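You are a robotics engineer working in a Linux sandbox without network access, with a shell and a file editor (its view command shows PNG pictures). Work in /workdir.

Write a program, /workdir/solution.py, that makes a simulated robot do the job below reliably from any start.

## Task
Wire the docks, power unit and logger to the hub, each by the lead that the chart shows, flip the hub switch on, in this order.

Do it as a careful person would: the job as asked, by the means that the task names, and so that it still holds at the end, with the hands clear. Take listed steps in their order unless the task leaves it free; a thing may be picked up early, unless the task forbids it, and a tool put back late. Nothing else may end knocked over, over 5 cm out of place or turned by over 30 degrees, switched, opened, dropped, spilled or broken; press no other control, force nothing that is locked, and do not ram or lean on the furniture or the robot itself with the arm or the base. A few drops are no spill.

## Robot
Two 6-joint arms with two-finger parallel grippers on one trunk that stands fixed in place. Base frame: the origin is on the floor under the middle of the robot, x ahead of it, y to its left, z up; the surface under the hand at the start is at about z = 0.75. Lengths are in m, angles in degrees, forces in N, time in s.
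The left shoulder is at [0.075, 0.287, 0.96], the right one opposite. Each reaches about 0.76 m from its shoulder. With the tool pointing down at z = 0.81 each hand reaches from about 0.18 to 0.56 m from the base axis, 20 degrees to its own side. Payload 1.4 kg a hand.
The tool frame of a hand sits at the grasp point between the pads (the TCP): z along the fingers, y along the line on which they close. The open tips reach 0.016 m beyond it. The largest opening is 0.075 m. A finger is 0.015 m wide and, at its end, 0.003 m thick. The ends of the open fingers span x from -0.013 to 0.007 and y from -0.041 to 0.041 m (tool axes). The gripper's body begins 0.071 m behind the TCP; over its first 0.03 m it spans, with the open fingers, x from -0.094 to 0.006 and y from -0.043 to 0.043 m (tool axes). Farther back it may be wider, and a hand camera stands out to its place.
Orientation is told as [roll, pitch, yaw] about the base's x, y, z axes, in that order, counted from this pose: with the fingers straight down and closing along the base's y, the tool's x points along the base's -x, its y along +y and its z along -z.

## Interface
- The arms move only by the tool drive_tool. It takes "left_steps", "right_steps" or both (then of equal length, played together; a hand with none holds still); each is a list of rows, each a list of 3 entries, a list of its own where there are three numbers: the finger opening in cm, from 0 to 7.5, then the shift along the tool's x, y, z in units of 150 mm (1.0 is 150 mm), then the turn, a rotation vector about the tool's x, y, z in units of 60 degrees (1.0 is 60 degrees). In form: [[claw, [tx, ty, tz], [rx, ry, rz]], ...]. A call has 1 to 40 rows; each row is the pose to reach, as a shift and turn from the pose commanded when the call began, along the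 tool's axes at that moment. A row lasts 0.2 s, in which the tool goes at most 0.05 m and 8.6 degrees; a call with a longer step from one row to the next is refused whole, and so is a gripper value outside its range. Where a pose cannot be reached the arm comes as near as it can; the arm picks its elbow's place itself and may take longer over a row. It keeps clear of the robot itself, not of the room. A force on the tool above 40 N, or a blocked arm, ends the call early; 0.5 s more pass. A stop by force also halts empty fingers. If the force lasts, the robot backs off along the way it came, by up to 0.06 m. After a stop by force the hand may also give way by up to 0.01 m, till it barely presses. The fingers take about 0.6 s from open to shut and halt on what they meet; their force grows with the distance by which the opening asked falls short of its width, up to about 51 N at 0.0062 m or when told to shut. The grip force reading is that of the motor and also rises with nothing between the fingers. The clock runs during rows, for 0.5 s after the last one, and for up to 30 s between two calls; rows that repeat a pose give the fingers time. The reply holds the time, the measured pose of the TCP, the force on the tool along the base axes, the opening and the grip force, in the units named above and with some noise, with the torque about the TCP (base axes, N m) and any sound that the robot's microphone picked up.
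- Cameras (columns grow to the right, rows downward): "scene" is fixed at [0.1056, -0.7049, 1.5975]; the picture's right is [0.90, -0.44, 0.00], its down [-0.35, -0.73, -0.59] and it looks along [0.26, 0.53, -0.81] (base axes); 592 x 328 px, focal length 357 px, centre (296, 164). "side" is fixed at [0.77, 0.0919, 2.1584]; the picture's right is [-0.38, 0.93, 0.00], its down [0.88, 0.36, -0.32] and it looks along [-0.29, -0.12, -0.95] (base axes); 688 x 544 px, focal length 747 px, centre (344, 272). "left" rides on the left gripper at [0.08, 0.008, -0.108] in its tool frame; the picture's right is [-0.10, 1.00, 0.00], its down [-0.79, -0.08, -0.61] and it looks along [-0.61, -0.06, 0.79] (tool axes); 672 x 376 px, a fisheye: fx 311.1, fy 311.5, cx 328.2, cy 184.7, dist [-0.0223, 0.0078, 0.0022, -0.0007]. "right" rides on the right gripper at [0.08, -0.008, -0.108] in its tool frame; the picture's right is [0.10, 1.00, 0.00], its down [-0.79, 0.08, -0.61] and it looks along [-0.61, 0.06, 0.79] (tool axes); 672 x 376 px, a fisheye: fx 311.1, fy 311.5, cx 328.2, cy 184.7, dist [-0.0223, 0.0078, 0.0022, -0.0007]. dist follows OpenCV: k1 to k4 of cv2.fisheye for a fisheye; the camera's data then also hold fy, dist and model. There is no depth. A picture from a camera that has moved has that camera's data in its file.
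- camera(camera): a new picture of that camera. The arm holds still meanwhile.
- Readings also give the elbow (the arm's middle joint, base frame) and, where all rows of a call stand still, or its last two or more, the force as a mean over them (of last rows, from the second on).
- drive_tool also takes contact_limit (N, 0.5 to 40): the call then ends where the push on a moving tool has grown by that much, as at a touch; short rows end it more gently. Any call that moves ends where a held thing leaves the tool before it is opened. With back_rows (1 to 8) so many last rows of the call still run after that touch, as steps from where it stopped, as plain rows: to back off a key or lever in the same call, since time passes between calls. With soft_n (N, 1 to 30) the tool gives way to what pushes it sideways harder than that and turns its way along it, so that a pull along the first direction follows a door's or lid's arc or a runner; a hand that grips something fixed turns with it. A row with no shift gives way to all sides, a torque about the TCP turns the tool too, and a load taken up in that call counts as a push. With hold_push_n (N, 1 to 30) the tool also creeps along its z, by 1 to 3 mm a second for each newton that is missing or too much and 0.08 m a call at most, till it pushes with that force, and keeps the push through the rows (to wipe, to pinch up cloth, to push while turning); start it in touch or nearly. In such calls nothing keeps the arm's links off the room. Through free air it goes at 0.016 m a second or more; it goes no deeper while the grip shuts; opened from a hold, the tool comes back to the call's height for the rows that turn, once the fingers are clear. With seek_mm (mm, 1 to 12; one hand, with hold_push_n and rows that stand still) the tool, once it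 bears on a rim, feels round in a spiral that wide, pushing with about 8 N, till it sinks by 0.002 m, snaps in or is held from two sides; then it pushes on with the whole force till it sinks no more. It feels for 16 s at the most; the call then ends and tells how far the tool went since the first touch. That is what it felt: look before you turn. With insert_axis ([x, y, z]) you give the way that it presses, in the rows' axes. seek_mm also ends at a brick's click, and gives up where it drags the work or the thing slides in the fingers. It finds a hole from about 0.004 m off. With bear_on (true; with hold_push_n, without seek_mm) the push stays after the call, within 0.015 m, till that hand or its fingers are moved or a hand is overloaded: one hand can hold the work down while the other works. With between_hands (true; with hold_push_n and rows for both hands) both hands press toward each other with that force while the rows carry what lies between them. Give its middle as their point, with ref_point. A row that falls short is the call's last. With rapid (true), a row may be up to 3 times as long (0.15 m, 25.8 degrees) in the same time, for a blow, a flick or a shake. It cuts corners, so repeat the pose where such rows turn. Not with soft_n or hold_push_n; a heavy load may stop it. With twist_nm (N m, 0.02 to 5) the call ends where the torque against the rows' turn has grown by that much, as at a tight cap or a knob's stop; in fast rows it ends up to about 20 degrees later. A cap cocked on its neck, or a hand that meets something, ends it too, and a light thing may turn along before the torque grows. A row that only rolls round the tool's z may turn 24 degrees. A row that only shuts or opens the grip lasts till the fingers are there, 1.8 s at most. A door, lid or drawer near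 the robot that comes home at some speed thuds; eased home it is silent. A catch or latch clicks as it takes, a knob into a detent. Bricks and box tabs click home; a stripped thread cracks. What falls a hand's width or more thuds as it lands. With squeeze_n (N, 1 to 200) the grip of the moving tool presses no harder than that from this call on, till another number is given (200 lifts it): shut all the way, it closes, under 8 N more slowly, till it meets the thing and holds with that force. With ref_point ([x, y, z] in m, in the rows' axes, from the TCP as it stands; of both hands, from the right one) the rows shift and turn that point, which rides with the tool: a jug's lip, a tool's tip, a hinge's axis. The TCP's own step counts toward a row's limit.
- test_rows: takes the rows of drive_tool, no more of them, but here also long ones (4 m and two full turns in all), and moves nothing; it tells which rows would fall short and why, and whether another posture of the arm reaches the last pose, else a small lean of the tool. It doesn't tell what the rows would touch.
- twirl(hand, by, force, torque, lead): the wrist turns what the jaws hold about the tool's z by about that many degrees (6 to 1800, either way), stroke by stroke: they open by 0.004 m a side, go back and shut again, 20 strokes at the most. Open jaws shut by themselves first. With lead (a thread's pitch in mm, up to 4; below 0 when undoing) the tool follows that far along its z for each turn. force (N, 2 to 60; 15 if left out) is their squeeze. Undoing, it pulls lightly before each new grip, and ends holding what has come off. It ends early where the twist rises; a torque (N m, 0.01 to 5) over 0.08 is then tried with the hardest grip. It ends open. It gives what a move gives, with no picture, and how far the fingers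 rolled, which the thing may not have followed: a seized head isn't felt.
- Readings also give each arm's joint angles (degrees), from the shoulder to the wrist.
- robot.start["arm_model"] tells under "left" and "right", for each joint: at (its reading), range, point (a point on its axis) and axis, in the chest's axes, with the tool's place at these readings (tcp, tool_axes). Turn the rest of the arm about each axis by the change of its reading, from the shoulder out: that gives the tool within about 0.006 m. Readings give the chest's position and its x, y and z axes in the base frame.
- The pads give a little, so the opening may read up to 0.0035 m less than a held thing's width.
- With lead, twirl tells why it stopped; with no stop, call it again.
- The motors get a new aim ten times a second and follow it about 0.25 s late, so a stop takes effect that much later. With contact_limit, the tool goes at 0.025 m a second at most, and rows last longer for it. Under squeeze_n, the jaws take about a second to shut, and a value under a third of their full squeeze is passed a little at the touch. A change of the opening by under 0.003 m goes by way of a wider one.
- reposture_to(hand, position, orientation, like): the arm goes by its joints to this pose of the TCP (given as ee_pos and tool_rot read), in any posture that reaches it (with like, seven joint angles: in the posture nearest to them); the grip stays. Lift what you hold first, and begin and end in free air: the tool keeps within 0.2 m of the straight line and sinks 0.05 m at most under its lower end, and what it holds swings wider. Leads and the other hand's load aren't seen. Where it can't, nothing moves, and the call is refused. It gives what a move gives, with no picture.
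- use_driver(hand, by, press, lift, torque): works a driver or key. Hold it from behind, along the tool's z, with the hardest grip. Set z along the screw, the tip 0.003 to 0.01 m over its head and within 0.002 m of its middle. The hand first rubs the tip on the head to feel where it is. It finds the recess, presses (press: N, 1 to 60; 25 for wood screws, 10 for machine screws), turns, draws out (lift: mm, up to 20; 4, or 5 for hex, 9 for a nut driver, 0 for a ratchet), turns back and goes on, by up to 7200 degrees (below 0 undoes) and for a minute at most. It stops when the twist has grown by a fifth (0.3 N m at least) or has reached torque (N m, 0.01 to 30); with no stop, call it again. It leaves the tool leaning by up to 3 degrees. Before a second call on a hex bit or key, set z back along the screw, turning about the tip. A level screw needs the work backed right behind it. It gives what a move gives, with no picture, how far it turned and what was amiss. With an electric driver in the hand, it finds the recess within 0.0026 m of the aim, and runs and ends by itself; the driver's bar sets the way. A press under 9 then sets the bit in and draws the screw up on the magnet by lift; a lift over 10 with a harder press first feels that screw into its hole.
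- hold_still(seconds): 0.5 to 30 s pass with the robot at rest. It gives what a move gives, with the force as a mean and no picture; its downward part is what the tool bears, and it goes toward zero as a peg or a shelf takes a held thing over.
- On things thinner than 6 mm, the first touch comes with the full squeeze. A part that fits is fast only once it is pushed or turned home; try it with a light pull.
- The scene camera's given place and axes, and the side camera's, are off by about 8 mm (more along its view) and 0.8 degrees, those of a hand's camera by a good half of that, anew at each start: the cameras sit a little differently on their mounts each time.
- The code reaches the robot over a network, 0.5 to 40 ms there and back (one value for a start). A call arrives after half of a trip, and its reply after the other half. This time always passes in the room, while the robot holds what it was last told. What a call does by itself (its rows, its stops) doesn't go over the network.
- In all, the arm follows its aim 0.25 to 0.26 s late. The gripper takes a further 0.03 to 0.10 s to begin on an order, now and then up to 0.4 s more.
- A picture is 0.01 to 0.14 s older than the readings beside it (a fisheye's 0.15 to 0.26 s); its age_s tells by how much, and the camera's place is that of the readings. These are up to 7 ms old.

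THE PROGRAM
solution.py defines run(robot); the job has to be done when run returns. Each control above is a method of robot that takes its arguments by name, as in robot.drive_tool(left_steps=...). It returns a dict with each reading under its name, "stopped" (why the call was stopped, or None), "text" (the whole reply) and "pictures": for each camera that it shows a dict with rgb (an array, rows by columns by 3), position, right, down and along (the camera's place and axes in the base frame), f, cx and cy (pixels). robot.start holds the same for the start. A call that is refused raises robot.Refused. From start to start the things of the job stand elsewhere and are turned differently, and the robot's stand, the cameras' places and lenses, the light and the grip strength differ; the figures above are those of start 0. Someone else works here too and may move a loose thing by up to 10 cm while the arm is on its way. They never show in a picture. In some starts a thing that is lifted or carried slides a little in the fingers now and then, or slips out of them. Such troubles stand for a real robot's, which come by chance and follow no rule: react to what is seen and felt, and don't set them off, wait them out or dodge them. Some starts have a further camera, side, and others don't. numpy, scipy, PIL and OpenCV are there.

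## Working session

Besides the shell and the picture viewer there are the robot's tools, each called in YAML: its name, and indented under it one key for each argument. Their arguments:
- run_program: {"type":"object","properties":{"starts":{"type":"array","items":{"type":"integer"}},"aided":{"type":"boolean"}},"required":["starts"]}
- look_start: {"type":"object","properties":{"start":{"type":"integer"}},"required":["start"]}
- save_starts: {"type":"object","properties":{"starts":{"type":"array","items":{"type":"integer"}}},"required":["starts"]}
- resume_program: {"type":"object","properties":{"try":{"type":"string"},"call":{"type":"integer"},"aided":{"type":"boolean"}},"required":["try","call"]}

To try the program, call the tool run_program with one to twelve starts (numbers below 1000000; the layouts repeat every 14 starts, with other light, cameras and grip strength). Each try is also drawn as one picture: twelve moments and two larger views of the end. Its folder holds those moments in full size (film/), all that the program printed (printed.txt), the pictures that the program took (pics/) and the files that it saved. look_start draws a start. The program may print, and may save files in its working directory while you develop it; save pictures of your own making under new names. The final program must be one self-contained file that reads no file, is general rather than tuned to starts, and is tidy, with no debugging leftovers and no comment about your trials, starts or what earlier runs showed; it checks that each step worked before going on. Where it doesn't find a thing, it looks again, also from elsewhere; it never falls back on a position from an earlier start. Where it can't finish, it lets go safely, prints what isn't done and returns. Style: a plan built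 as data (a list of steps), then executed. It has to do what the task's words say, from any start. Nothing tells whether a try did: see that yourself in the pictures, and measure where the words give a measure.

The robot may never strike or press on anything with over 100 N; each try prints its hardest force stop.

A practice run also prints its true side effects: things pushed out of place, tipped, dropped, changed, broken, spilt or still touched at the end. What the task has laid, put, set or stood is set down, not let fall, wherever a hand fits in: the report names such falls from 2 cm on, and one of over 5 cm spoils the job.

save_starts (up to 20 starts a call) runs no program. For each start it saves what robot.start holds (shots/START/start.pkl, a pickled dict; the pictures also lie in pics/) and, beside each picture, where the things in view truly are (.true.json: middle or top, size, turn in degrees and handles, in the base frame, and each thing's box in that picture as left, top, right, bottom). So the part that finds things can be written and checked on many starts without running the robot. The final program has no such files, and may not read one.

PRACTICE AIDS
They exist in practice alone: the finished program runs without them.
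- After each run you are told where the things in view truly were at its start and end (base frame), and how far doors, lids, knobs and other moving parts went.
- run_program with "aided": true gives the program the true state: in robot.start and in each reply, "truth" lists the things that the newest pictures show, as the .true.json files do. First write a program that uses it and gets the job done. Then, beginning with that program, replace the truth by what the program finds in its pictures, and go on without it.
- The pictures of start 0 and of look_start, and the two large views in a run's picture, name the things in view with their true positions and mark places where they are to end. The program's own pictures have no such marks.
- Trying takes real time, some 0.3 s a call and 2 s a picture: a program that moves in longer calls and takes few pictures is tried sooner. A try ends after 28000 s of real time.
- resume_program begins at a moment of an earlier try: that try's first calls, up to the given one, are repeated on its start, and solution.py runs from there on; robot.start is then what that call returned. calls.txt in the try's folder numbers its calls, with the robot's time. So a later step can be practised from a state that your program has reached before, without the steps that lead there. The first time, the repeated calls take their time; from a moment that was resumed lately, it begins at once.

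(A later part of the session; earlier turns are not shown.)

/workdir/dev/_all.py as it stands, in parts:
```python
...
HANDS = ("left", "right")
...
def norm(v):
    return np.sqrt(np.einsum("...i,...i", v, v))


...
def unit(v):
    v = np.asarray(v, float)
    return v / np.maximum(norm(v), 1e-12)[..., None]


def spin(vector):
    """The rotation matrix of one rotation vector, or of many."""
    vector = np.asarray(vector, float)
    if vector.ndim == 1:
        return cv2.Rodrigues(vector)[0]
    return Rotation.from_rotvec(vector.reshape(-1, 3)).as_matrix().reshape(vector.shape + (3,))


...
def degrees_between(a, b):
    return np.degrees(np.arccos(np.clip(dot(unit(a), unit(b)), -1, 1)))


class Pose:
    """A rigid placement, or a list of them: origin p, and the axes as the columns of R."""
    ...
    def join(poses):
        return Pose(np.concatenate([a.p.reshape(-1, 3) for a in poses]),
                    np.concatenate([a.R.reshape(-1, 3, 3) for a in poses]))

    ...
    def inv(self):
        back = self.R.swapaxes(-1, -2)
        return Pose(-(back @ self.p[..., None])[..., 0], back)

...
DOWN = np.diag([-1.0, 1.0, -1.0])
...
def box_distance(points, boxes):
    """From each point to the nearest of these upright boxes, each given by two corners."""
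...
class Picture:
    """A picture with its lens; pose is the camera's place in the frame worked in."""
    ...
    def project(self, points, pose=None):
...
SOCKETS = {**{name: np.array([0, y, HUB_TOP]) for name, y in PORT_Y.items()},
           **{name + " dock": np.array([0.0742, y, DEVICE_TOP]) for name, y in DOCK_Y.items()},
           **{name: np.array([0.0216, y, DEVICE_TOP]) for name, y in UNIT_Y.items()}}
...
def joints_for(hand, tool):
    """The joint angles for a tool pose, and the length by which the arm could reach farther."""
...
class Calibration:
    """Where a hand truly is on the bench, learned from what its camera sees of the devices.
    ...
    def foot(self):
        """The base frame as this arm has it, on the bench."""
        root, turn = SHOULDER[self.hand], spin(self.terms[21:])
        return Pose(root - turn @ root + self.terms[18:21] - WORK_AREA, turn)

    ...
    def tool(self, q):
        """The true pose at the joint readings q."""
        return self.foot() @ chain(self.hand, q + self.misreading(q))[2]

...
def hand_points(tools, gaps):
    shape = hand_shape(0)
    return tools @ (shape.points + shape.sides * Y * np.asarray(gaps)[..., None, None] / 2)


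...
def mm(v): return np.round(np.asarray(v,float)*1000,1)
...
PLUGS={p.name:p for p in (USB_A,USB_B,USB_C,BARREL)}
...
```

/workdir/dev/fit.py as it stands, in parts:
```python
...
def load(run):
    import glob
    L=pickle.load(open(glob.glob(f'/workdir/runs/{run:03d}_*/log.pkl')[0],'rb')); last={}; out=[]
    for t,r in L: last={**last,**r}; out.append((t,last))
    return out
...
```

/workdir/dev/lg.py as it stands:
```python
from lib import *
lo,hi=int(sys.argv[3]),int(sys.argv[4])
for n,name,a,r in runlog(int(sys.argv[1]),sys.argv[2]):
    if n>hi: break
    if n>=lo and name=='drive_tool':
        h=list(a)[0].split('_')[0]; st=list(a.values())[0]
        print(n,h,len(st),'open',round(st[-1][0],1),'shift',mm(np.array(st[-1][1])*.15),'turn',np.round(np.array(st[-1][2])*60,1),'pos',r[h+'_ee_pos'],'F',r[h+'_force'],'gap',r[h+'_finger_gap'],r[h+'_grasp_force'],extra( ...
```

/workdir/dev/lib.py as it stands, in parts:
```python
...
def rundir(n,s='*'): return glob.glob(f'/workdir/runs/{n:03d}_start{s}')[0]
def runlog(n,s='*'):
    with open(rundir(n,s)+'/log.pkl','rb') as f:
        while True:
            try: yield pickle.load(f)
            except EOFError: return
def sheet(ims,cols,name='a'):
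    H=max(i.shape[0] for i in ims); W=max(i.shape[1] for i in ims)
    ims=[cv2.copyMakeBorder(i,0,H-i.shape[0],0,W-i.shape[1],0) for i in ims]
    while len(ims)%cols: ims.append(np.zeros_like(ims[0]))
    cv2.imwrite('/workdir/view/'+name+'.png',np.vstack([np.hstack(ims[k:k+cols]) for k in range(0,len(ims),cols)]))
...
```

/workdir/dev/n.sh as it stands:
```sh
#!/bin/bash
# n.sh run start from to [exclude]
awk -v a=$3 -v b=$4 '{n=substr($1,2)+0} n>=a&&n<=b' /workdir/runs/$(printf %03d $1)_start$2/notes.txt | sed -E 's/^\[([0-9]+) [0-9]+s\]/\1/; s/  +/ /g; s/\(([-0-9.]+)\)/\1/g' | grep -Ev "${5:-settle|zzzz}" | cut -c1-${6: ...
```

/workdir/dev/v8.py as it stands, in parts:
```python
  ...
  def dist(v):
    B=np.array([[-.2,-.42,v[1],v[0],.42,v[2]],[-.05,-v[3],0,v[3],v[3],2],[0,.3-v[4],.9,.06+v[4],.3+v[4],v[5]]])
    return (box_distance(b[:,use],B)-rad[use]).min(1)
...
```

```bash
cd /workdir/dev; cat > tb3.py <<'E'
from lib import *
out=pickle.load(open('tb.pkl','rb'))
S=np.array([[-0.2,-0.41,0.77,0.147,0.41,0.845]]); ok=[];fail=[]
for d,n,h,kind,p,R,gap in out:
    P=Pose(p,R); pts=hand_points(P,gap); dist=box_distance(pts,S); k=dist.argmin()
    row=(mm(dist[k]),d,n,kind,mm(P.inv()@pts[k]).round(),mm(pts[k]).round(),mm(gap))
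    (ok if kind=='ok' else fail).append(row)
for r in sorted(ok,key=lambda r:r[0])[:120:6]: print(*r)
print()
for r in sorted(fail,key=lambda r:-r[0]): print(*r)
E
python3 tb3.py; python3 lg.py 33 26 618 622 | tail -30
```

```text
5.3 /024_start3 210 ok [ -97.  -46. -100.] [152. -42. 830.] 26.4
10.8 033_start26 644 ok [  8.  46. -58.] [158. 217. 847.] 28.3
13.5 033_start26 644 ok [  8.  46. -58.] [160. 216. 847.] 28.3
15.1 033_start26 644 ok [  8.  46. -58.] [162. 216. 848.] 28.3
16.5 033_start26 837 ok [ 7. 24. 16.] [163. -98. 768.] 42.5
17.1 033_start26 262 ok [  8. -46. -58.] [164. -78. 846.] 27.0
17.7 033_start26 837 ok [ 7. 24. 16.] [165. -99. 769.] 42.5
18.2 033_start26 831 ok [ 7. 24. 16.] [165. -88. 773.] 42.5
18.7 /030_start9 2006 ok [  7. -15.  16.] [ 166. -332.  822.] 23.9
19.3 033_start24 91 ok [-97. -46. -58.] [137. -47. 864.] 21.6
19.6 /028_start2 2061 ok [ 7. 19. 16.] [167. 331. 818.] 31.2
19.9 033_start26 530 ok [  6. -34. -26.] [ 162. -122.  858.] 41.3
20.1 033_start26 833 ok [ 7. 24. 16.] [167. -90. 777.] 42.5
20.4 /028_start2 2061 ok [ 7. 19. 16.] [167. 331. 817.] 31.2
20.6 /028_start2 1988 ok [ -7. -22.  16.] [148. 340. 866.] 43.9
20.8 030_start11 3073 ok [  7. -20.  16.] [ 168. -303.  817.] 33.9
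21.1 033_start26 835 ok [ 7. 24. 16.] [ 168. -100.  775.] 42.5
21.5 /028_start2 2053 ok [ 7. 19. 16.] [168. 342. 838.] 31.2
21.7 /028_start2 2200 ok [  7. -18.  16.] [149.  33. 867.] 30.2
21.8 /030_start9 577 ok [  8.  46. -58.] [169.  66. 820.] 34.4

23.8 /028_start2 1831 fail [ 100.   18. -134.] [153. 194. 868.] 71.8
22.6 033_start26 621 hit [  7. -16.  16.] [169. -68. 849.] 26.9
21.2 033_start26 811 fail [  7. -36. -42.] [164. -72. 858.] 30.9
20.9 030_start11 3025 fail [  7. -14.  16.] [ 168. -182.  810.] 21.2
19.7 030_start11 3024 fail [ 7. 14. 16.] [ 167. -162.  813.] 21.2
18.3 030_start11 3026 fail [ 7. 14. 16.] [ 165. -162.  813.] 21.2
18.1 030_start11 3294 fail [ 7. 15. 16.] [ 165. -231.  825.] 24.0
18.1 030_start11 3295 fail [ 7. 15. 16.] [ 165. -231.  825.] 24.0
18.1 030_start11 3296 fail [ 7. 15. 16.] [ 165. -231.  825.] 24.0
17.8 033_start26 298 fail [-97. -46. -58.] [ 157. -203.  860.] 31.7
17.7 033_start26 574 fail [ 6. 21. -4.] [ 165. -154.  845.] 30.9
17.1 033_start26 683 fail [  7.  37. -42.] [162. 223. 854.] 32.8
17.1 033_start26 809 fail [  6. -29. -26.] [164. -74. 845.] 30.9
17.1 033_start26 810 fail [  6. -29. -26.] [164. -74. 845.] 30.9
16.8 033_start26 283 fail [  7.  36. -42.] [ 162. -103.  852.] 31.0
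16.4 033_start26 575 fail [ 6. 21. -4.] [ 163. -156.  847.] 30.9
15.7 033_start26 527 fail [  6. -34. -26.] [ 163. -120.  842.] 41.3
14.5 033_start26 771 fail [-18. -46. -58.] [162. -72. 836.] 30.7
12.7 033_start26 576 fail [  6.  21. -10.] [ 160. -151.  845.] 30.9
12.2 033_start26 789 fail [-7. 23. 16.] [110. -65. 857.] 39.9
12.1 /028_start2 1967 fail [-7. 18. 16.] [159. 270. 824.] 30.9
12.0 033_start26 281 fail [-97.  46. -58.] [158.  41. 850.] 31.0
11.7 033_start26 668 fail [  8.  46. -58.] [159. 249. 844.] 33.0
11.2 /028_start2 1824 fail [ 100.   18. -134.] [158. 150. 801.] 45.7
11.0 033_start26 546 fail [-97.  46. -58.] [136.  48. 856.] 38.5
10.6 /028_start2 1837 fail [ 100.   18. -134.] [158. 194. 825.] 75.0
9.9 033_start26 282 fail [  6.  22. -10.] [157. -78. 844.] 31.0
9.8 033_start26 647 fail [  8.  46. -58.] [156. 216. 847.] 28.3
9.7 /028_start2 1823 fail [ 100.   18. -134.] [157. 214. 840.] 45.7
9.7 033_start26 746 fail [-97. -46. -58.] [157. 144. 845.] 28.5
9.6 033_start26 544 fail [-13.  22.  13.] [ 118. -120.  855.] 38.5
9.4 033_start26 263 fail [  8. -46. -58.] [156. -72. 842.] 27.0
9.3 /028_start2 1819 fail [ 100.   18. -134.] [156. 147. 839.] 32.8
9.0 /030_start9 358 fail [  8.  46. -58.] [156.  80. 825.] 36.0
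8.0 033_start24 96 fail [-97. -46. -58.] [151. -63. 852.] 21.6
5.3 /028_start2 1838 fail [ 100.   18. -134.] [152. 190. 837.] 75.0
4.7 /028_start2 2202 fail [  2. -18.  16.] [152.  14. 844.] 30.2
4.4 /028_start2 1832 fail [ 100.   18. -134.] [151.  35. 820.] 71.8
3.7 033_start26 545 fail [-97.  46. -58.] [148.   3. 848.] 38.5
3.6 033_start26 787 fail [-97.  46. -58.] [150. -15. 848.] 39.9
2.4 /028_start2 1842 fail [ 100.   18. -134.] [149. 181. 835.] 75.0
2.2 /028_start2 1986 fail [  7. -18.  16.] [149. 358. 846.] 30.6
-0.3 /028_start2 1836 fail [ 100.   18. -134.] [147. 170. 784.] 75.0
-1.5 /028_start6 1266 fail [ 100.    0. -118.] [146. -18. 838.] 19.9
-9.8 033_start26 788 fail [-13.  23.  13.] [ 134. -100.  835.] 39.9
-13.7 /028_start6 1330 fail [ 100.  -18. -102.] [101. -73. 831.] 22.9
619 left 1 open 2.7 shift [ -0.   -1.5 -19.9] turn [-0.  -0.1  0. ] pos [0.2282, -0.0866, 0.8426] F [0.2, -0.2, -0.6] gap 0.0269 0.0 
621 left 13 open 2.7 shift [  6.4 -26.   42.7] turn [-18.3 -16.7 -47.4] pos [0.19, -0.0658, 0.8606] F [1.0, -0.3, 0.8] gap 0.027 0.1 stopped in row 11 (left hand): the force on the tool passed 
```

```bash
cd /workdir/dev; cat > tb4.py <<'E'
from lib import *
d=rundir(33,26); D=pickle.load(open(d+'/state_2_225.pkl','rb')); M={}
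for h in HANDS:
    t,c,_,mount,*_=D['arms'][h]; M[h]=Calibration(h,Pose(*mount)); M[h].terms=t; print(h,np.degrees(t[6:12]).round(1),mm(t[18:21]),np.degrees(t[21:]).round(1))
S=np.array([[-0.2,-0.41,0.77,0.16,0.41,0.85]])
for n,name,a,r in runlog(33,26):
    if n==619: h='left'; aim=Pose(r[h+'_ee_pos'],Rotation.from_euler('xyz',r[h+'_tool_rot'],degrees=True).as_matrix()@DOWN)
    if n==621:
        rows=a['left_steps']; P=aim@Pose(np.array([x[1] for x in rows])*.15,spin(np.radians(np.array([x[2] for x in rows])*60)))
        for k in range(len(P)):
            q=joints_for(h,P[k])[0]; T=M[h].foot().inv()@M[h].tool(q)
            print(k+1,mm(P.p[k]),mm(box_distance(hand_points(P[k],0.027),S).min()),mm(T.p),mm(box_distance(hand_points(T,0.027),S).min()),q.round())
        print(r['text']); break
E
python3 tb4.py; cat ../runs/033_start26/printed.txt | tail -5
```

```text
left [-0.3  0.4 -1.3 -5.1 -0.8  1. ] [47.8 72.8  2.5] [ 0.1 -0.   0.1]
right [-0.1 -0.5  0.7  1.6  0.9 -2.6] [83.3 75.  -0.5] [ 0.1 -0.  -0. ]
1 [222.3 -79.3 848.5] 37.5 [ 234.4 -101.4  847.7] 49.4 [ 61.  36.  87.  55.  63. -74.]
2 [215.5 -71.4 853.8] 31.2 [227.5 -93.7 854.2] 43.4 [ 61.  32.  93.  50.  62. -67.]
3 [207.8 -63.1 858.4] 24.3 [219.7 -85.5 860.1] 36.5 [ 61.  28.  98.  45.  62. -60.]
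4 [199.2 -54.4 862.4] 17.5 [211.1 -76.8 865.4] 30.0 [ 61.  23. 104.  41.  62. -52.]
5 [196.2 -50.6 862.5] 15.1 [208.1 -72.9 866.5] 27.9 [ 61.  21. 108.  36.  62. -46.]
6 [192.7 -47.  862.8] 12.6 [204.6 -69.  867.8] 25.7 [ 61.  19. 112.  32.  61. -40.]
7 [188.9 -43.3 863.3] 9.1 [200.8 -65.1 869.3] 22.1 [ 60.  16. 116.  27.  61. -33.]
8 [184.7 -39.8 864. ] 4.6 [196.6 -61.2 871.1] 18.4 [ 60.  14. 120.  23.  61. -27.]
9 [193.1 -56.7 834.9] 12.8 [205.  -77.9 841.5] 25.1 [ 60.  21. 119.  16.  61. -25.]
10 [199.9 -70.8 804. ] 10.6 [211.7 -91.7 810.2] 20.1 [ 60.  28. 118.   9.  61. -22.]
11 [202.2 -73.7 807. ] 13.6 [214.1 -94.3 813.5] 23.2 [ 59.  27. 118.   9.  60. -23.]
12 [198.7 -69.4 802.5] 9.1 [210.6 -90.3 808.6] 18.6 [ 60.  28. 118.  10.  61. -22.]
13 [199.9 -70.8 804. ] 10.6 [211.7 -91.7 810.2] 20.1 [ 60.  28. 118.   9.  61. -22.]
clock: 723.9
left_ee_pos: [0.19, -0.0658, 0.8606]
left_tool_rot: [-19.4, -36.5, -83.7]
left_force: [1.0, -0.3, 0.8]
left_moment: [0.02, 0.05, -0.03]
left_finger_gap: 0.027
left_grasp_force: 0.1
left_joint angles: [59.4, 18.4, 0.0, 116.8, 18.7, 57.7, -23.1]
left_elbow: [0.112, 0.2111, 1.2111]
right_ee_pos: [0.3007, -0.3258, 1.0034]
right_tool_rot: [1.0, -7.4, -2.4]
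right_force: [0.5, -0.1, -0.5]
right_moment: [0.03, 0.02, 0.01]
right_finger_gap: 0.0419
right_grasp_force: 0.0
right_joint angles: [-6.4, -3.5, 0.0, 101.8, 74.4, 88.5, -3.9]
right_elbow: [0.0639, -0.2999, 1.2241]
left joints allow a turn about the tool's z of: [90.0, -150.0]
chest position: [-0.0, -0.0, 0.96]
chest axes: [[1.0, 0.0, 0.0], [0.0, 1.0, 0.0], [0.0, 0.0, 1.0]]
stops so far: 1, the hardest at 40 N
stopped in row 11 (left hand): the force on the tool passed its limit at 40 N (the readings are from after the stop) (hand on the robot's body); the commanded pose is now the measured one
seated 12 calls 2591 time 3602 cpu 441 MB 420
```

```bash
cd /workdir/dev; ./n.sh 33 26 1900 2255 'settle|way out|travel|handover' 210 | head -90
```

```text
1901 pregrasp [-75.9 -54.4 6.3] yaw 19.9 dip 0.6 roll -0.8 [0.37 0.45] grip slant 123.0 [-0. 0. -1.] 29.9 roll -0.0
1911 at grasp [ 0.7 -0. -0.9]mm [ 0.2 0. -0.3]deg
1912 gap 14.0
1914 lay out [ 8.7 -282.8 0. ] [-140. -279.9 0. ] -1.8 [0.76 0.65 0.07]
1918 plan left 1 11.3 start 1.0 seat 4.8 twist 0 44 4 1 ('left', (0, 0, -13.0), (35, 0, -25.0), 0.4, 1.8, 1.3)
1926 measure left 13.9 [-1.6 0.6 1.5] [ 0.6 0.4 -1.9] slant 123.0 [74, 63] [[-0.29, 0.57], [-0.04, 0.57]] [(0, 0.0), (58, 0.81)]
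1938 taken 10.9 [-0.5 0.4 0.4]mm [ 0.2 -0.1 0.3]deg
1943 measure right 10.9 [1.6 0.1 0.7] [0.7 2. 0.2] slant 37.0 [52, 40] [[-0.3, 0.62], [-0.04, 0.62]] [(67, 0.79), (0, 0.0)]
1943 plan right 0 6.2 start 1.1 seat 5.2 twist 84 40 0 0
1949 watch -4.2 twist 40 [ 0.48 -0.76 -0.44] 0.1
1954 measure right 10.6 [ 0.2 0. -0.3] [-1.9 -0.1 -0.9] slant 37.0 [35, 24, 33, 33, 14] [[-0.29, 0.59], [-0.07, 0.53]] [(80, 0.64), (71, 0.68)]
1954 aim [0.0004, 0.0008] None None refit [-0.5 0.3 0.2] off [-1.8 0.9 12.2]
1962 press [ 0.5 1.2 -0.9] False [-6.1, -2.1, 13.5]
1964 wiggle [ 0.6 1.2 -0.7] False [-4.1, -0.9, 12.2]
1966 relaxed -1.1
1974 measure right 10.6 [ 0.8 0. -0.9] [1.8 2.7 1.3] slant 40.0 [41, 30, 35, 35, 21] [[-0.29, 0.63], [-0.08, 0.47]] [(75, 0.6), (72, 0.69)]
1974 aim [0.0004, 0.0008] None None refit [-0.1 0.1 -0. ] off [-1.5 -0.8 10.3]
1982 press [ 0.1 -0.1 -0.7] False [-5.9, -0.8, 12.9]
1986 wiggle [ 5.8 -0.8 -0.1] False [-2.6, -1.0, 12.9]
1988 relaxed -1.6
1994 watch -2.8 twist 37 [ 0.23 -0.91 -0.35] 0.5
2001 measure right 10.6 [-0.4 0. 0.7] [-0. -0.9 -0.2] slant 39.0 [28, 16, 27, 27, 14] [[-0.29, 0.58], [-0.29, 0.54]] [(74, 0.59), (43, 0.61)]
2001 aim [0.0004, 0.0008] None None refit [ 0.1 0. -0.2] off [-0.9 0.1 8.6]
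2013 press [ 2. 0. -0.8] False [-3.8, -0.7, 10.2]
2017 wiggle [ 5.8 3.7 -0.6] False [-1.3, -0.4, 8.8]
2019 relaxed -1.3
2027 measure right 10.6 [-2.2 -0.1 9.5] [ 0.4 24.1 1.5] slant 63.0 [25, 11, 26, 26, 14] [[-0.17, 0.65], [-0.42, 0.47]] [(74, 0.6), (45, 0.64)]
2027 watch -2.4 twist 38 [ 0.64 -0.76 -0.08] 0.6
2034 measure right 10.6 [ 0.5 -0.2 -0.9] [-0.1 4.4 -0.1] slant 43.0 [69, 51, 63, 66, 52] [[-0.28, 0.59], [-0.02, 0.43]] [(55, 0.59), (33, 0.66)]
2034 aim [0.0004, 0.0008] None None refit [ 1. 0.1 -0. ] off [-1.2 0.9 10.2]
2044 press [ 0.9 -0.5 -0.9] False [-6.4, 0.4, 14.8]
2048 wiggle [3.1 3.6 0. ] False [-4.9, -1.3, 14.0]
2050 relaxed -2.0
2056 watch -1.5 twist 33 [-0.29 -0.87 -0.4 ] 0.6
2063 measure right 10.6 [ 0.3 0.1 -0.8] [-0. -0.7 -0. ] slant 42.0 [30, 18, 27, 26, 7] [[-0.29, 0.61], [-0.02, 0.43]] [(71, 0.59), (19, 0.31)]
2063 aim [0.0004, 0.0008] None None refit [ 0.1 0.1 -0.1] off [ 0.4 -0.6 11.7]
2075 press [ 0.6 0.7 -0.4] False [-3.5, 0.2, 14.1]
2079 wiggle [ 2.7 -1.3 0.1] False [-2.8, -0.1, 9.1]
2081 relaxed -1.9
2087 TROUBLE the white plug did not go into the socket DATA
2089 plan right 0 10.9 start 0.8 seat 10.1 twist 35 34 0 0
2093 watch -4.5 twist 35 [ 0.54 -0.79 -0.29] 0.1
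2100 measure right 10.6 [-0.6 -0. 1.2] [-0.1 0.7 0.2] slant 43.0 [17, 5, 8, 10, 5] [[-0.28, 0.6], [-0.47, 0.26]] [(74, 0.6), (12, 0.11)]
2100 aim [0.0004, 0.0008] None None refit [ 0.5 0.1 -0.1] off [-0.1 2.4 10.6]
2110 press [ 1.4 0.4 -1. ] False [-4.0, -0.1, 13.3]
2112 wiggle [ 1.8 0.3 -0.7] False [-3.0, 0.6, 9.8]
2114 relaxed -1.2
2122 measure right 10.6 [-0.3 0.1 0.5] [ 0.2 0.2 -0.1] slant 43.0 [37, 25, 36, 32, 9] [[-0.28, 0.61], [-0.06, 0.46]] [(71, 0.59), (74, 0.73)]
2122 aim [0.0004, 0.0008] None None refit [ 0.3 -0. -0.1] off [ 0.9 -1.6 10.3]
2126 press [ 1.2 0.8 -1.1] False [-5.1, -2.0, 10.9]
2130 wiggle [ 2.8 -0.4 -0.5] False [-1.9, -0.8, 8.1]
2132 relaxed -1.0
2138 watch -3.1 twist 34 [ 0.22 -0.9 -0.38] 0.5
2143 measure right 10.6 [ 1.9 -0.1 -0.6] [0. 9.8 0.2] slant 53.0 [32, 15, 29, 29, 4] [[-0.22, 0.6], [-0.08, 0.39]] [(68, 0.56), (44, 0.65)]
2143 aim [0.0004, 0.0008] None None refit [-0.3 0.1 -0.1] off [-6. 0.4 9.7]
2143 TROUBLE the white plug has turned in the fingers
2145 plan right 2 15.8 start 0.7 seat 5.2 twist 34 156 24 4 ('right', (0, 0, -13.0), (123, 1, 3.0), 0.0, 1.8, 0.9) ('left', (123, 1, 3.0), (45, 1, -25.0), 0.5, 1.9, 0.8)
2153 measure right 10.6 [ 1.1 -0.1 0.8] [-0.7 2.4 0.7] slant 56.0 [39, 32] [[-0.22, 0.63], [-0.12, 0.32]] [(88, 0.82), (19, 0.53)]
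2165 TROUBLE the fingers are 0.0 mm apart, which does not fit the plug
2170 watch -5.7 twist 87 [ 0.39 -0.86 -0.33] 0.0
2177 measure right 10.6 [-2.9 0.3 4.6] [ 1.1 3.8 -1.6] slant 59.0 [42, 33, 28, 28, 15] [[-0.18, 0.61], [-0.12, 0.34]] [(110, 0.78), (28, 0.82)]
2177 plan right 2 16.9 start 3.0 seat 5.2 twist 87 156 16 2 ('right', (0, 0, -13.0), (123, 1, 3.0), 0.0, 1.3, 0.9) ('left', (123, 1, 3.0), (45, 1, -25.0), 0.5, 1.1, 0.8)
2185 measure right 10.6 [-0.5 0.1 0.7] [-1.3 -1. -1.1] slant 58.0 [38, 29] [[-0.15, 0.55], [-0.01, 0.38]] [(70, 0.76), (5, 0.56)]
2197 taken 14.3 [-3. -0.6 0.1]mm [ 0.1 -1.2 -1. ]deg
2202 measure left 13.7 [-2.4 0.3 2. ] [-0.9 1.6 0.8] slant 125.0 [63, 53] [[-0.29, 0.54], [-0.01, 0.66]] [(0, 0.0), (46, 0.81)]
2204 plan left 1 11.5 start 2.6 seat 4.9 twist 83 150 2 1 ('left', (0, 0, -13.0), (45, 1, -23.0), 0.2, 1.2, 0.6)
2210 measure left 13.6 [-0.1 -0.1 0.3] [ 0.8 0. -1.4] slant 125.0 [43, 31] [[-0.51, 0.6], [-0.03, 0.42]] [(0, 0.0), (41, 0.89)]
2220 taken 14.1 [ 0.8 -0. 0.2]mm [-0.1 -0. -0.4]deg
2225 measure right 14.0 [-0. 0.5 -0.9] [0. 1.5 0.6] slant 46.0 [71, 61] [[-0.15, 0.59], [-0.22, 0.52]] [(60, 0.91), (0, 0.0)]
2225 plan right 0 5.7 start 0.5 seat 5.2 twist 58 153 0 0
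2231 watch -4.9 twist -152 [ 0.75 -0.45 -0.48] 0.0
2236 measure right 14.0 [-0.9 -0.3 -0.5] [-0.8 1.7 -0.3] slant 48.0 [53, 42, 40, 40, 16] [[-0.18, 0.56], [-0.06, 0.63]] [(60, 0.82), (76, 0.69)]
2236 aim [0.0004, 0.0008] None None refit [-0.3 0.1 -0.2] off [-0.5 -0.5 12.6]
2242 press [ 0.5 -1.4 -1.4] False [-0.5, -2.6, 9.5]
2244 wiggle [-0.4 -2.6 -6.1] False [-2.0, -1.0, 6.6]
2246 robot: heard: snap
2246 home 10 [ -0.2 -3.3 -12.6] True [-0.1, -0.8, 9.1]
2255 ----- white USB-B logger False
```

```bash
cd /workdir/dev; cat ms.py; ls ../runs/033_start26/show | grep png | awk -F_ '$1>=1950 && $1<=2240' | tr '\n' ' '; python3 ms.py 33 26:1954 26:1974 26:2001 26:2034 26:2063 26:2122 26:2236 24:1040 24:1060
```

```text
# ms.py run start:n ... : 'missed' crops, raw
from lib import *
ims=[]
for a in sys.argv[2:]:
    s,n=a.split(':')
    for f in sorted(glob.glob(f'/workdir/runs/{int(sys.argv[1]):03d}_start{s}/show/{int(n):04d}_*.pkl')):
        views,name,pose,guess=pickle.load(open(f,'rb'))
        for data,cam,depth,behind,args in views:
            pic=Picture(data); pic.pose=Pose(*cam); S=Pose(*args[2])@args[1]; d=norm(S-pic.pose.p); half=int(10/d); sc=147/half
            c=np.rint(pic.project(S+0.012*Z)).astype(int); off=c-half
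            im=cv2.warpAffine(pic.rgb[...,::-1],np.float32([[sc,0,(-off[0]+.5)*sc-.5],[0,sc,(-off[1]+.5)*sc-.5]]),(294,294),flags=cv2.INTER_CUBIC)
            im=np.clip(255*(im/np.percentile(im,99))**0.7,0,255).astype(np.uint8)[::-1,::-1].copy()
            cv2.putText(im,a,(2,14),0,0.5,(0,255,255),1); ims.append(im)
sheet(ims,6)
1954_151_measure.png 1968_152_missed.png 1974_153_measure.png 1990_154_missed.png 2001_155_measure.png 2021_156_missed.png 2027_157_measure.png 2034_158_measure.png 2052_159_missed.png 2063_160_measure.png 2083_161_missed.png 2100_162_measure.png 2116_163_missed.png 2122_164_measure.png 2134_165_missed.png 2143_166_measure.png 2153_167_measure.png 2177_168_measure.png 2185_169_measure.png 2202_170_measure.png 2210_171_measure.png 2225_172_measure.png 2236_173_measure.png 
```

View /workdir/view/a.png

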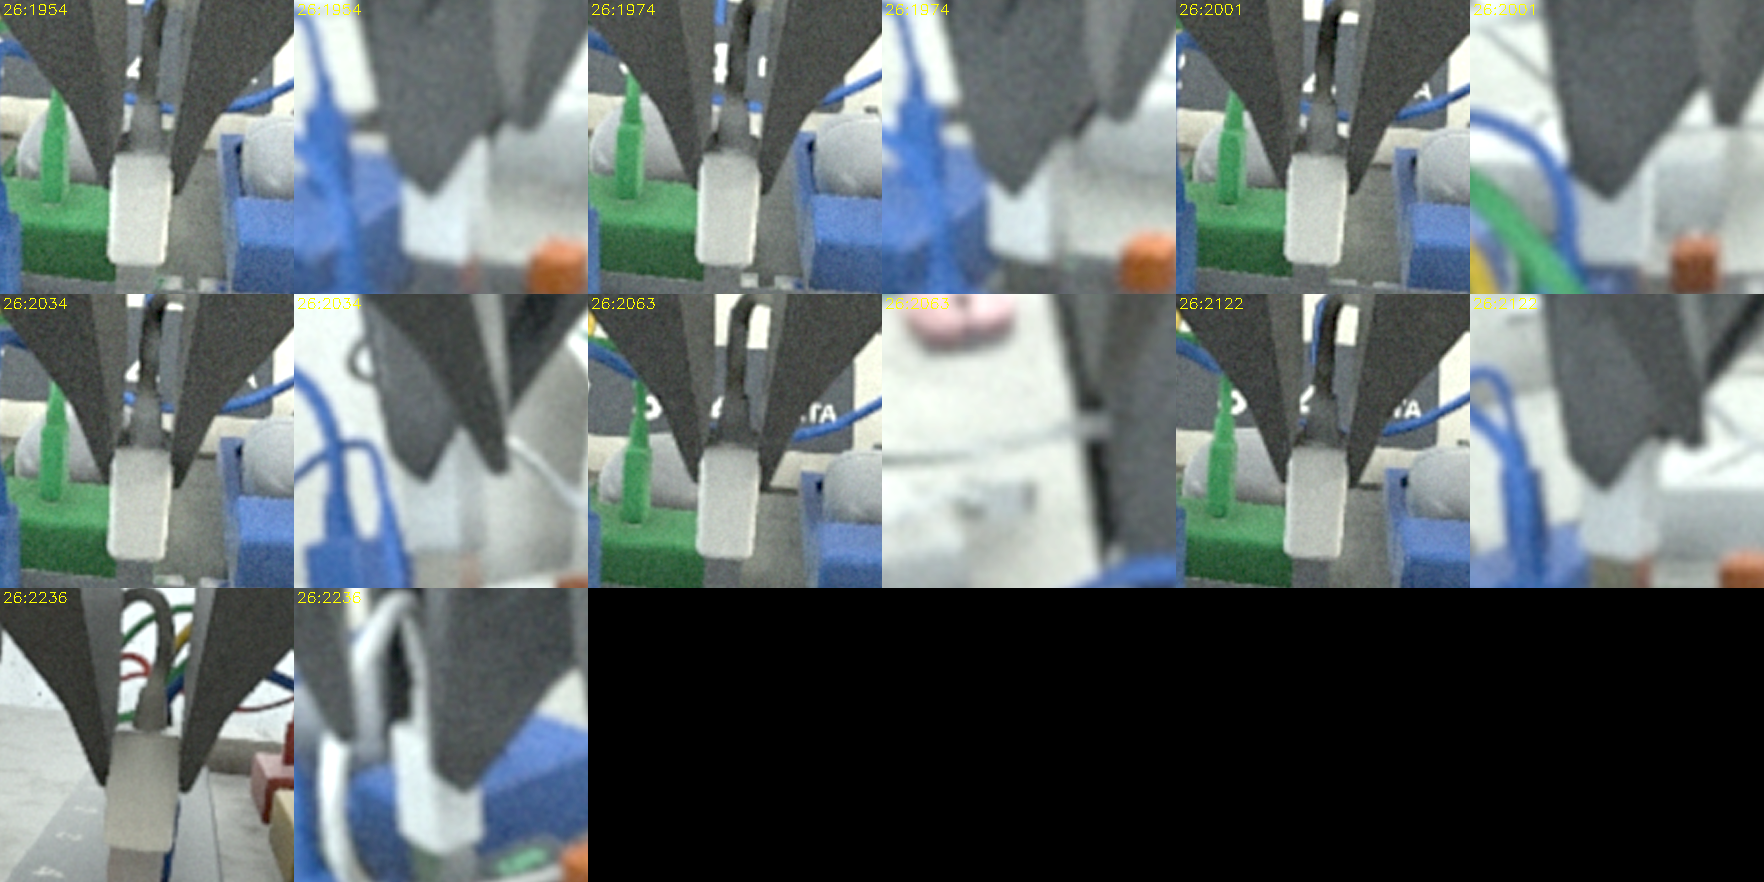

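```bash
cd /workdir/dev; cat > ms2.py <<'E'
# ms2.py run start:n ... : 'missed' crops with the believed plug and the mouth drawn; raw beside
from lib import *
ims=[]
for a in sys.argv[2:]:
    s,n=a.split(':')
    for f in sorted(glob.glob(f'/workdir/runs/{int(sys.argv[1]):03d}_start{s}/show/{int(n):04d}_*missed.pkl')):
        views,name,pose,guess=pickle.load(open(f,'rb')); plug=PLUGS[name]; pose=Pose(*pose)
        for data,cam,depth,behind,args in views:
            pic=Picture(data); pic.pose=Pose(*cam); S=Pose(*args[2])@args[1]; d=norm(S-pic.pose.p); half=int(8/d); sc=147/half
            c=np.rint(pic.project(S+0.01*Z)).astype(int); off=c-half
            im=cv2.warpAffine(pic.rgb[...,::-1],np.float32([[sc,0,(-off[0]+.5)*sc-.5],[0,sc,(-off[1]+.5)*sc-.5]]),(294,294),flags=cv2.INTER_CUBIC)
            im=np.clip(255*(im/np.percentile(im,99))**0.6,0,255).astype(np.uint8)
            sock=min(SOCKETS.values(),key=lambda p:norm(p-S))
            for x in(-1,1):
                for y in(-1,1):
                    u=(pic.project(sock+[x*.0063,y*.0043,0.001])-off+.5)*sc-.5; cv2.circle(im,tuple(np.rint(u).astype(int).tolist()),1,(0,255,0),-1)
            im=im[::-1,::-1].copy()
            cv2.putText(im,a,(2,14),0,0.5,(0,255,255),1); ims.append(im)
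sheet(ims,6)
E
ls ../runs/033_start24/show | grep 'missed.png' | tr '\n' ' '; python3 ms2.py 33 26:1968 26:1990 26:2021 26:2052 26:2083 26:2116 $(ls ../runs/033_start24/show | grep 'missed.png' | awk -F_ '$1>960{print "24:"$1}') $(ls ../runs/033_start25/show | grep 'missed.png' | awk -F_ '$1>920{print "25:"$1}') $(ls ../runs/033_start22/show | grep 'missed.png' | awk -F_ '$1>1135{print "22:"$1}')
```

```text
0755_048_missed.png 1046_068_missed.png 1070_070_missed.png 1107_072_missed.png 1137_074_missed.png 
```

View /workdir/view/a.png

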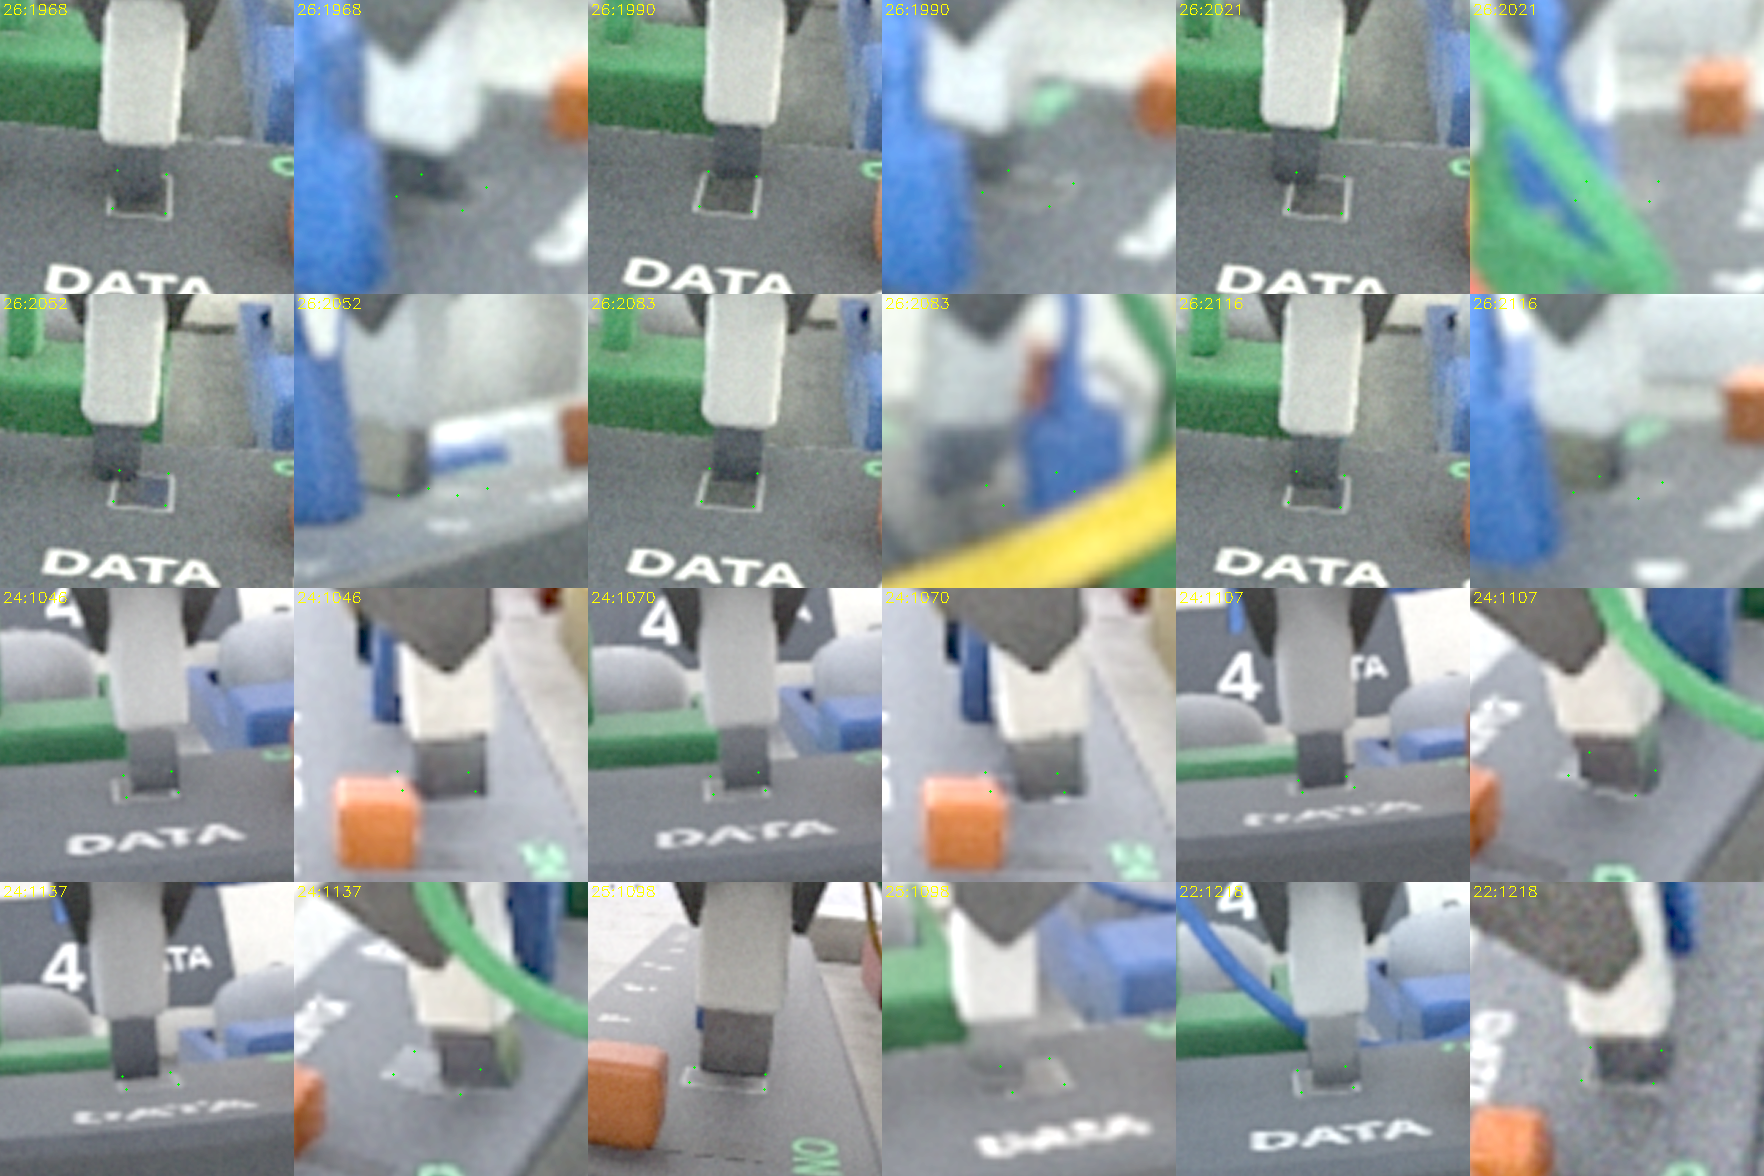

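```bash
cd /workdir/dev; cat > wg.py <<'E'
from lib import *
import collections
rows=[]
for d in sorted(sum([glob.glob(f'/workdir/runs/{int(r):03d}_start*') for r in sys.argv[1:]],[])):
    notes=[re.match(r'\[(\d+) \d+s\] (.*)',l) for l in open(d+'/notes.txt')]; notes=[(int(m[1]),m[2]) for m in notes if m]
    want={n for n,x in notes if x.startswith(('press','wiggle','home','again'))}; tool={}
    with open(d+'/log.pkl','rb') as f:
        while True:
            try: n,name,a,r=pickle.load(f)
            except EOFError: break
            if n in want and name=='drive_tool':
                h='left' if 'left_steps' in a else 'right'; tool[n]=Rotation.from_euler('xyz',r[h+'_tool_rot'],degrees=True).as_matrix()@DOWN
    cur=None
    for n,x in notes:
        if x.startswith('-----'): cur=x.split()[1:3]
        if x.startswith(('press','wiggle','home')) and n in tool:
            v=np.array(re.search(r'\[(.*?)\]',x)[1].split(),float); F=np.array(eval(re.findall(r'\[.*?\]',x)[1])); fw=unit(tool[n][:,2]*[1,1,0]); sd=np.cross(Z,fw)
            if x.startswith('press'): rows.append(dict(run=d[-11:],n=n,plug=cur[1],lean=degrees_between(tool[n][:,2],-Z),ev=[]))
            rows[-1]['ev'].append((x.split()[0],'True' in x,v@fw,v@sd,v[2],F@fw,F[2]))
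pickle.dump(rows,open('wg.pkl','wb'))
for p in PLUGS:
    R=[r for r in rows if r['plug']==p]; S=lambda a:f'n={len(a)} mean {np.mean(a,0).round(1)} sd {np.std(a,0).round(1)}' if len(a) else '-'
    print(p,len(R))
    ok=[r for r in R if r['ev'][-1][1]]; direct=[r for r in ok if not any(e[0]=='wiggle' for e in r['ev'])]
    print('  direct, after press',S([r['ev'][0][2:] for r in direct]))
    print('  wiggled ok, after press',S([r['ev'][0][2:] for r in ok if r not in direct]))
    print('  wiggled ok, after wiggle',S([[e for e in r['ev'] if e[0]=='wiggle'][0][2:] for r in ok if r not in direct]))
    bad=[r for r in R if r not in ok and any(e[0]=='wiggle' for e in r['ev'])]
    print('  failed, after press',S([r['ev'][0][2:] for r in bad]))
    print('  failed, after wiggle',S([[e for e in r['ev'] if e[0]=='wiggle'][0][2:] for r in bad]))
E
python3 wg.py 31 32 33
```

```text
USB-A 68
  direct, after press n=43 mean [-1.4  0.1 -5.  -0.6  6.3] sd [0.8 0.8 0.7 1.3 1. ]
  wiggled ok, after press n=12 mean [-0.8 -0.1 -2.9 -1.   7.4] sd [1.  1.4 0.9 1.3 1.1]
  wiggled ok, after wiggle n=12 mean [-1.3  0.4 -5.4 -0.5  6.2] sd [1.5 0.9 1.1 0.7 1.1]
  failed, after press n=13 mean [-0.6 -1.  -2.7 -1.2  7.2] sd [0.9 1.3 0.8 1.2 0.9]
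  failed, after wiggle n=13 mean [ 0.7 -2.7 -2.6 -0.4  7. ] sd [2.  3.1 1.  0.6 0.7]
USB-B 82
  direct, after press n=17 mean [-2.1 -0.1 -6.8 -0.2  5.8] sd [0.7 0.7 1.2 0.9 1.3]
  wiggled ok, after press n=7 mean [-0.8 -0.5 -1.7 -1.5  8.2] sd [1.2 0.5 1.9 1.4 2.2]
  wiggled ok, after wiggle n=7 mean [-2.8  0.2 -7.3 -0.5  5.6] sd [1.  0.8 2.3 0.5 1.3]
  failed, after press n=58 mean [-1.7 -0.1 -3.3 -1.5  7.9] sd [2.3 1.1 3.1 1.8 2.5]
  failed, after wiggle n=58 mean [-1.3 -0.2 -4.3 -1.3  7.4] sd [3.5 1.5 4.2 1.5 2.3]
USB-C 70
  direct, after press n=33 mean [-0.8  0.4 -3.9 -0.9  6.5] sd [0.7 0.8 0.8 1.9 0.8]
  wiggled ok, after press n=17 mean [-1.  -0.  -2.7 -0.6  6.9] sd [1.2 1.4 0.8 1.7 1.1]
  wiggled ok, after wiggle n=17 mean [-0.4  0.5 -3.9 -0.5  6.9] sd [1.1 1.1 0.7 1.3 1.1]
  failed, after press n=20 mean [-1.  -1.1 -1.9 -0.5  7.2] sd [0.9 1.4 0.8 0.8 1.3]
  failed, after wiggle n=20 mean [-0.3 -1.2 -2.2 -0.2  6.9] sd [1.7 2.2 0.9 0.9 0.8]
barrel 37
  direct, after press n=28 mean [-1.5 -0.1 -5.  -1.   6.6] sd [0.9 0.6 0.8 0.9 1. ]
  wiggled ok, after press n=1 mean [-0.9 -0.1 -1.  -3.5 10.2] sd [0. 0. 0. 0. 0.]
  wiggled ok, after wiggle n=1 mean [-1.2 -0.  -2.9 -2.8  8.6] sd [0. 0. 0. 0. 0.]
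  failed, after press n=8 mean [ 0.3 -0.2  1.1 -1.3  7.5] sd [0.5 1.3 1.6 0.9 1.5]
  failed, after wiggle n=8 mean [ 0.6 -0.5 -0.  -0.5  8.1] sd [0.8 0.5 1.5 1.1 1.3]
```

```bash
cd /workdir/dev; python3 - <<'E'
import pickle,numpy as np
rows=pickle.load(open('wg.pkl','rb'))
for r in rows:
    if r['plug']=='USB-B' and r['run'][:3]!='031' or (r['plug']!='USB-B' and not r['ev'][-1][1] and r['run'][:3]=='033'):
        print(r['run'],r['n'],r['plug'],round(r['lean']),' | '.join(f"{e[0][0]}{'!' if e[1] else ''} {e[2]:.1f} {e[3]:.1f} {e[4]:.1f} F{e[6]:.0f}" for e in r['ev']))
E
```

```text
033_start22 133 USB-A 49 p -0.6 0.1 -2.1 F9 | h -1.2 -0.6 -3.0 F13 | w 3.1 -1.1 -1.9 F9 | h 3.4 -0.4 -2.7 F12
033_start22 1212 USB-B 51 p -0.3 -1.4 -0.7 F6 | w 0.9 -0.4 -0.9 F7
033_start22 1234 USB-B 54 p -1.7 -0.4 -1.1 F7 | w -3.6 -0.4 -7.0 F8 | h! -3.6 0.3 -12.8 F9
033_start22 1336 USB-B 42 p -2.5 -1.5 -6.9 F8 | h! -3.0 -1.1 -13.0 F15
033_start23 1460 USB-A 59 p -0.8 -1.4 -2.1 F7 | h -0.4 -0.9 -2.8 F11 | w -0.7 -6.9 -1.6 F7 | h -0.8 -6.4 -2.4 F12
033_start23 2124 USB-B 34 p -2.9 0.2 -8.0 F5 | h! -3.4 -0.6 -13.4 F10
033_start23 2205 USB-B 38 p -1.1 1.1 -7.5 F4 | h! -3.1 1.3 -12.9 F9
033_start24 749 USB-C 35 p -0.6 -3.2 -0.7 F8 | w 0.1 -8.8 -0.8 F7
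033_start24 1040 USB-B 50 p 0.5 0.5 -1.0 F8 | w 0.1 -0.9 -1.4 F6
033_start24 1062 USB-B 52 p -1.8 -1.3 -1.1 F7 | w 0.4 -2.1 -1.1 F7
033_start24 1093 USB-B 57 p -0.0 0.6 -1.8 F7 | h -0.6 1.4 -3.9 F14 | w -1.8 1.5 -2.9 F8 | h -2.7 1.4 -4.2 F13 | h -2.8 2.1 -5.4 F18
033_start24 1125 USB-B 58 p 0.4 -0.3 -2.3 F7 | h -0.3 0.1 -3.9 F12 | w 0.7 1.2 -2.0 F7 | h 1.9 3.2 -3.4 F12
033_start24 1158 USB-B 56 p -1.8 0.3 -2.9 F7 | h -3.2 0.2 -4.7 F12 | h -3.9 0.9 -6.0 F16 | h -4.6 2.5 -7.8 F20 | h! -2.4 0.7 -11.1 F2
033_start24 1264 USB-B 41 p -4.0 -0.4 -7.5 F5 | h -5.5 -0.1 -10.2 F12 | h -5.9 -0.5 -12.3 F14 | w -4.8 -0.1 -9.7 F6 | h -5.3 -0.1 -10.9 F12 | h -4.8 -0.5 -13.4 F14
033_start25 126 USB-A 43 p 0.8 -0.2 -1.1 F8 | w 5.1 -5.8 -0.7 F8
033_start25 1013 USB-B 35 p -2.6 0.7 -5.9 F7 | h! -3.2 0.7 -12.1 F13
033_start25 1092 USB-B 45 p 1.1 0.8 0.6 F9 | w 2.8 1.0 0.5 F10
033_start25 1108 USB-B 45 p 0.0 -0.4 -0.2 F7 | w -1.8 1.6 -6.1 F6 | h -2.2 2.7 -9.3 F11 | h! -2.7 3.0 -13.5 F15
033_start26 1037 USB-C 48 p -0.9 -1.8 -2.5 F8 | h -2.5 -2.4 -3.6 F11 | w -0.7 -5.8 -2.1 F6 | h -1.4 -5.6 -3.5 F11
033_start26 1415 USB-A 62 p -2.0 -3.9 -3.0 F8 | h -2.3 -4.2 -3.9 F12 | w 0.5 -2.5 -2.8 F7 | h 0.5 -3.0 -4.0 F12 | h 0.1 -3.1 -4.9 F15
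033_start26 1592 USB-C 35 p 1.0 -0.6 -0.5 F8 | w 0.8 0.9 -0.5 F8
033_start26 1614 USB-C 36 p -1.6 0.2 -1.3 F11 | w 6.3 -1.3 -1.1 F7
033_start26 1962 USB-B 40 p 0.5 1.2 -0.9 F14 | w 0.6 1.2 -0.7 F12
033_start26 1982 USB-B 43 p 0.1 -0.1 -0.7 F13 | w 5.8 -1.1 -0.1 F13
033_start26 2013 USB-B 42 p 2.0 -0.1 -0.8 F10 | w 6.0 3.3 -0.6 F9
033_start26 2044 USB-B 46 p 0.9 -0.5 -0.9 F15 | w 3.3 3.4 0.0 F14
033_start26 2075 USB-B 45 p 0.6 0.7 -0.4 F14 | w 2.7 -1.4 0.1 F9
033_start26 2110 USB-B 46 p 1.4 0.3 -1.0 F13 | w 1.8 0.2 -0.7 F10
033_start26 2126 USB-B 46 p 1.2 0.7 -1.1 F11 | w 2.8 -0.5 -0.5 F8
033_start26 2242 USB-B 49 p -1.4 -0.6 -1.4 F10 | w -2.6 0.3 -6.1 F7 | h! -3.3 0.0 -12.6 F9
033_start26 2380 USB-B 51 p -1.0 -1.4 -1.3 F9 | w 0.0 -2.5 -1.3 F9
033_start26 2396 USB-B 49 p -3.2 -1.0 -6.2 F8 | h -4.5 -0.7 -9.0 F11 | h! -5.2 -1.0 -13.2 F14
033_start26 2501 USB-B 37 p 1.7 -1.8 -0.1 F10 | w 1.9 -2.3 -0.2 F10
033_start26 2521 USB-B 42 p 1.1 -1.6 -0.4 F12 | w -2.0 -0.8 -5.5 F4 | h -2.5 -0.5 -10.7 F10 | h! -4.5 -2.3 -13.0 F15
033_start27 374 USB-A 47 p -1.3 -1.4 -2.8 F7 | h -0.9 -0.6 -4.5 F11 | h -0.9 -0.5 -5.5 F14 | w 1.7 0.9 -3.4 F7 | h 0.4 0.8 -4.6 F11 | h 0.7 1.7 -5.5 F14
033_start27 685 USB-A 62 p 0.7 -1.3 -3.2 F7 | h 0.3 -1.4 -4.5 F11 | h 0.3 -2.5 -6.0 F14 | w -1.1 0.2 -3.0 F7 | h -0.2 -0.7 -4.6 F11 | h 0.3 -1.6 -6.1 F15
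033_start27 1363 USB-B 59 p -2.4 0.0 -8.4 F7 | h -3.3 0.2 -12.0 F9 | h! -4.3 0.8 -17.0 F13
033_start27 1465 USB-B 40 p -0.4 0.3 -1.5 F9 | w -2.1 0.2 -6.8 F5 | h -3.1 -0.4 -9.5 F11 | h! -4.2 1.5 -14.1 F13
```

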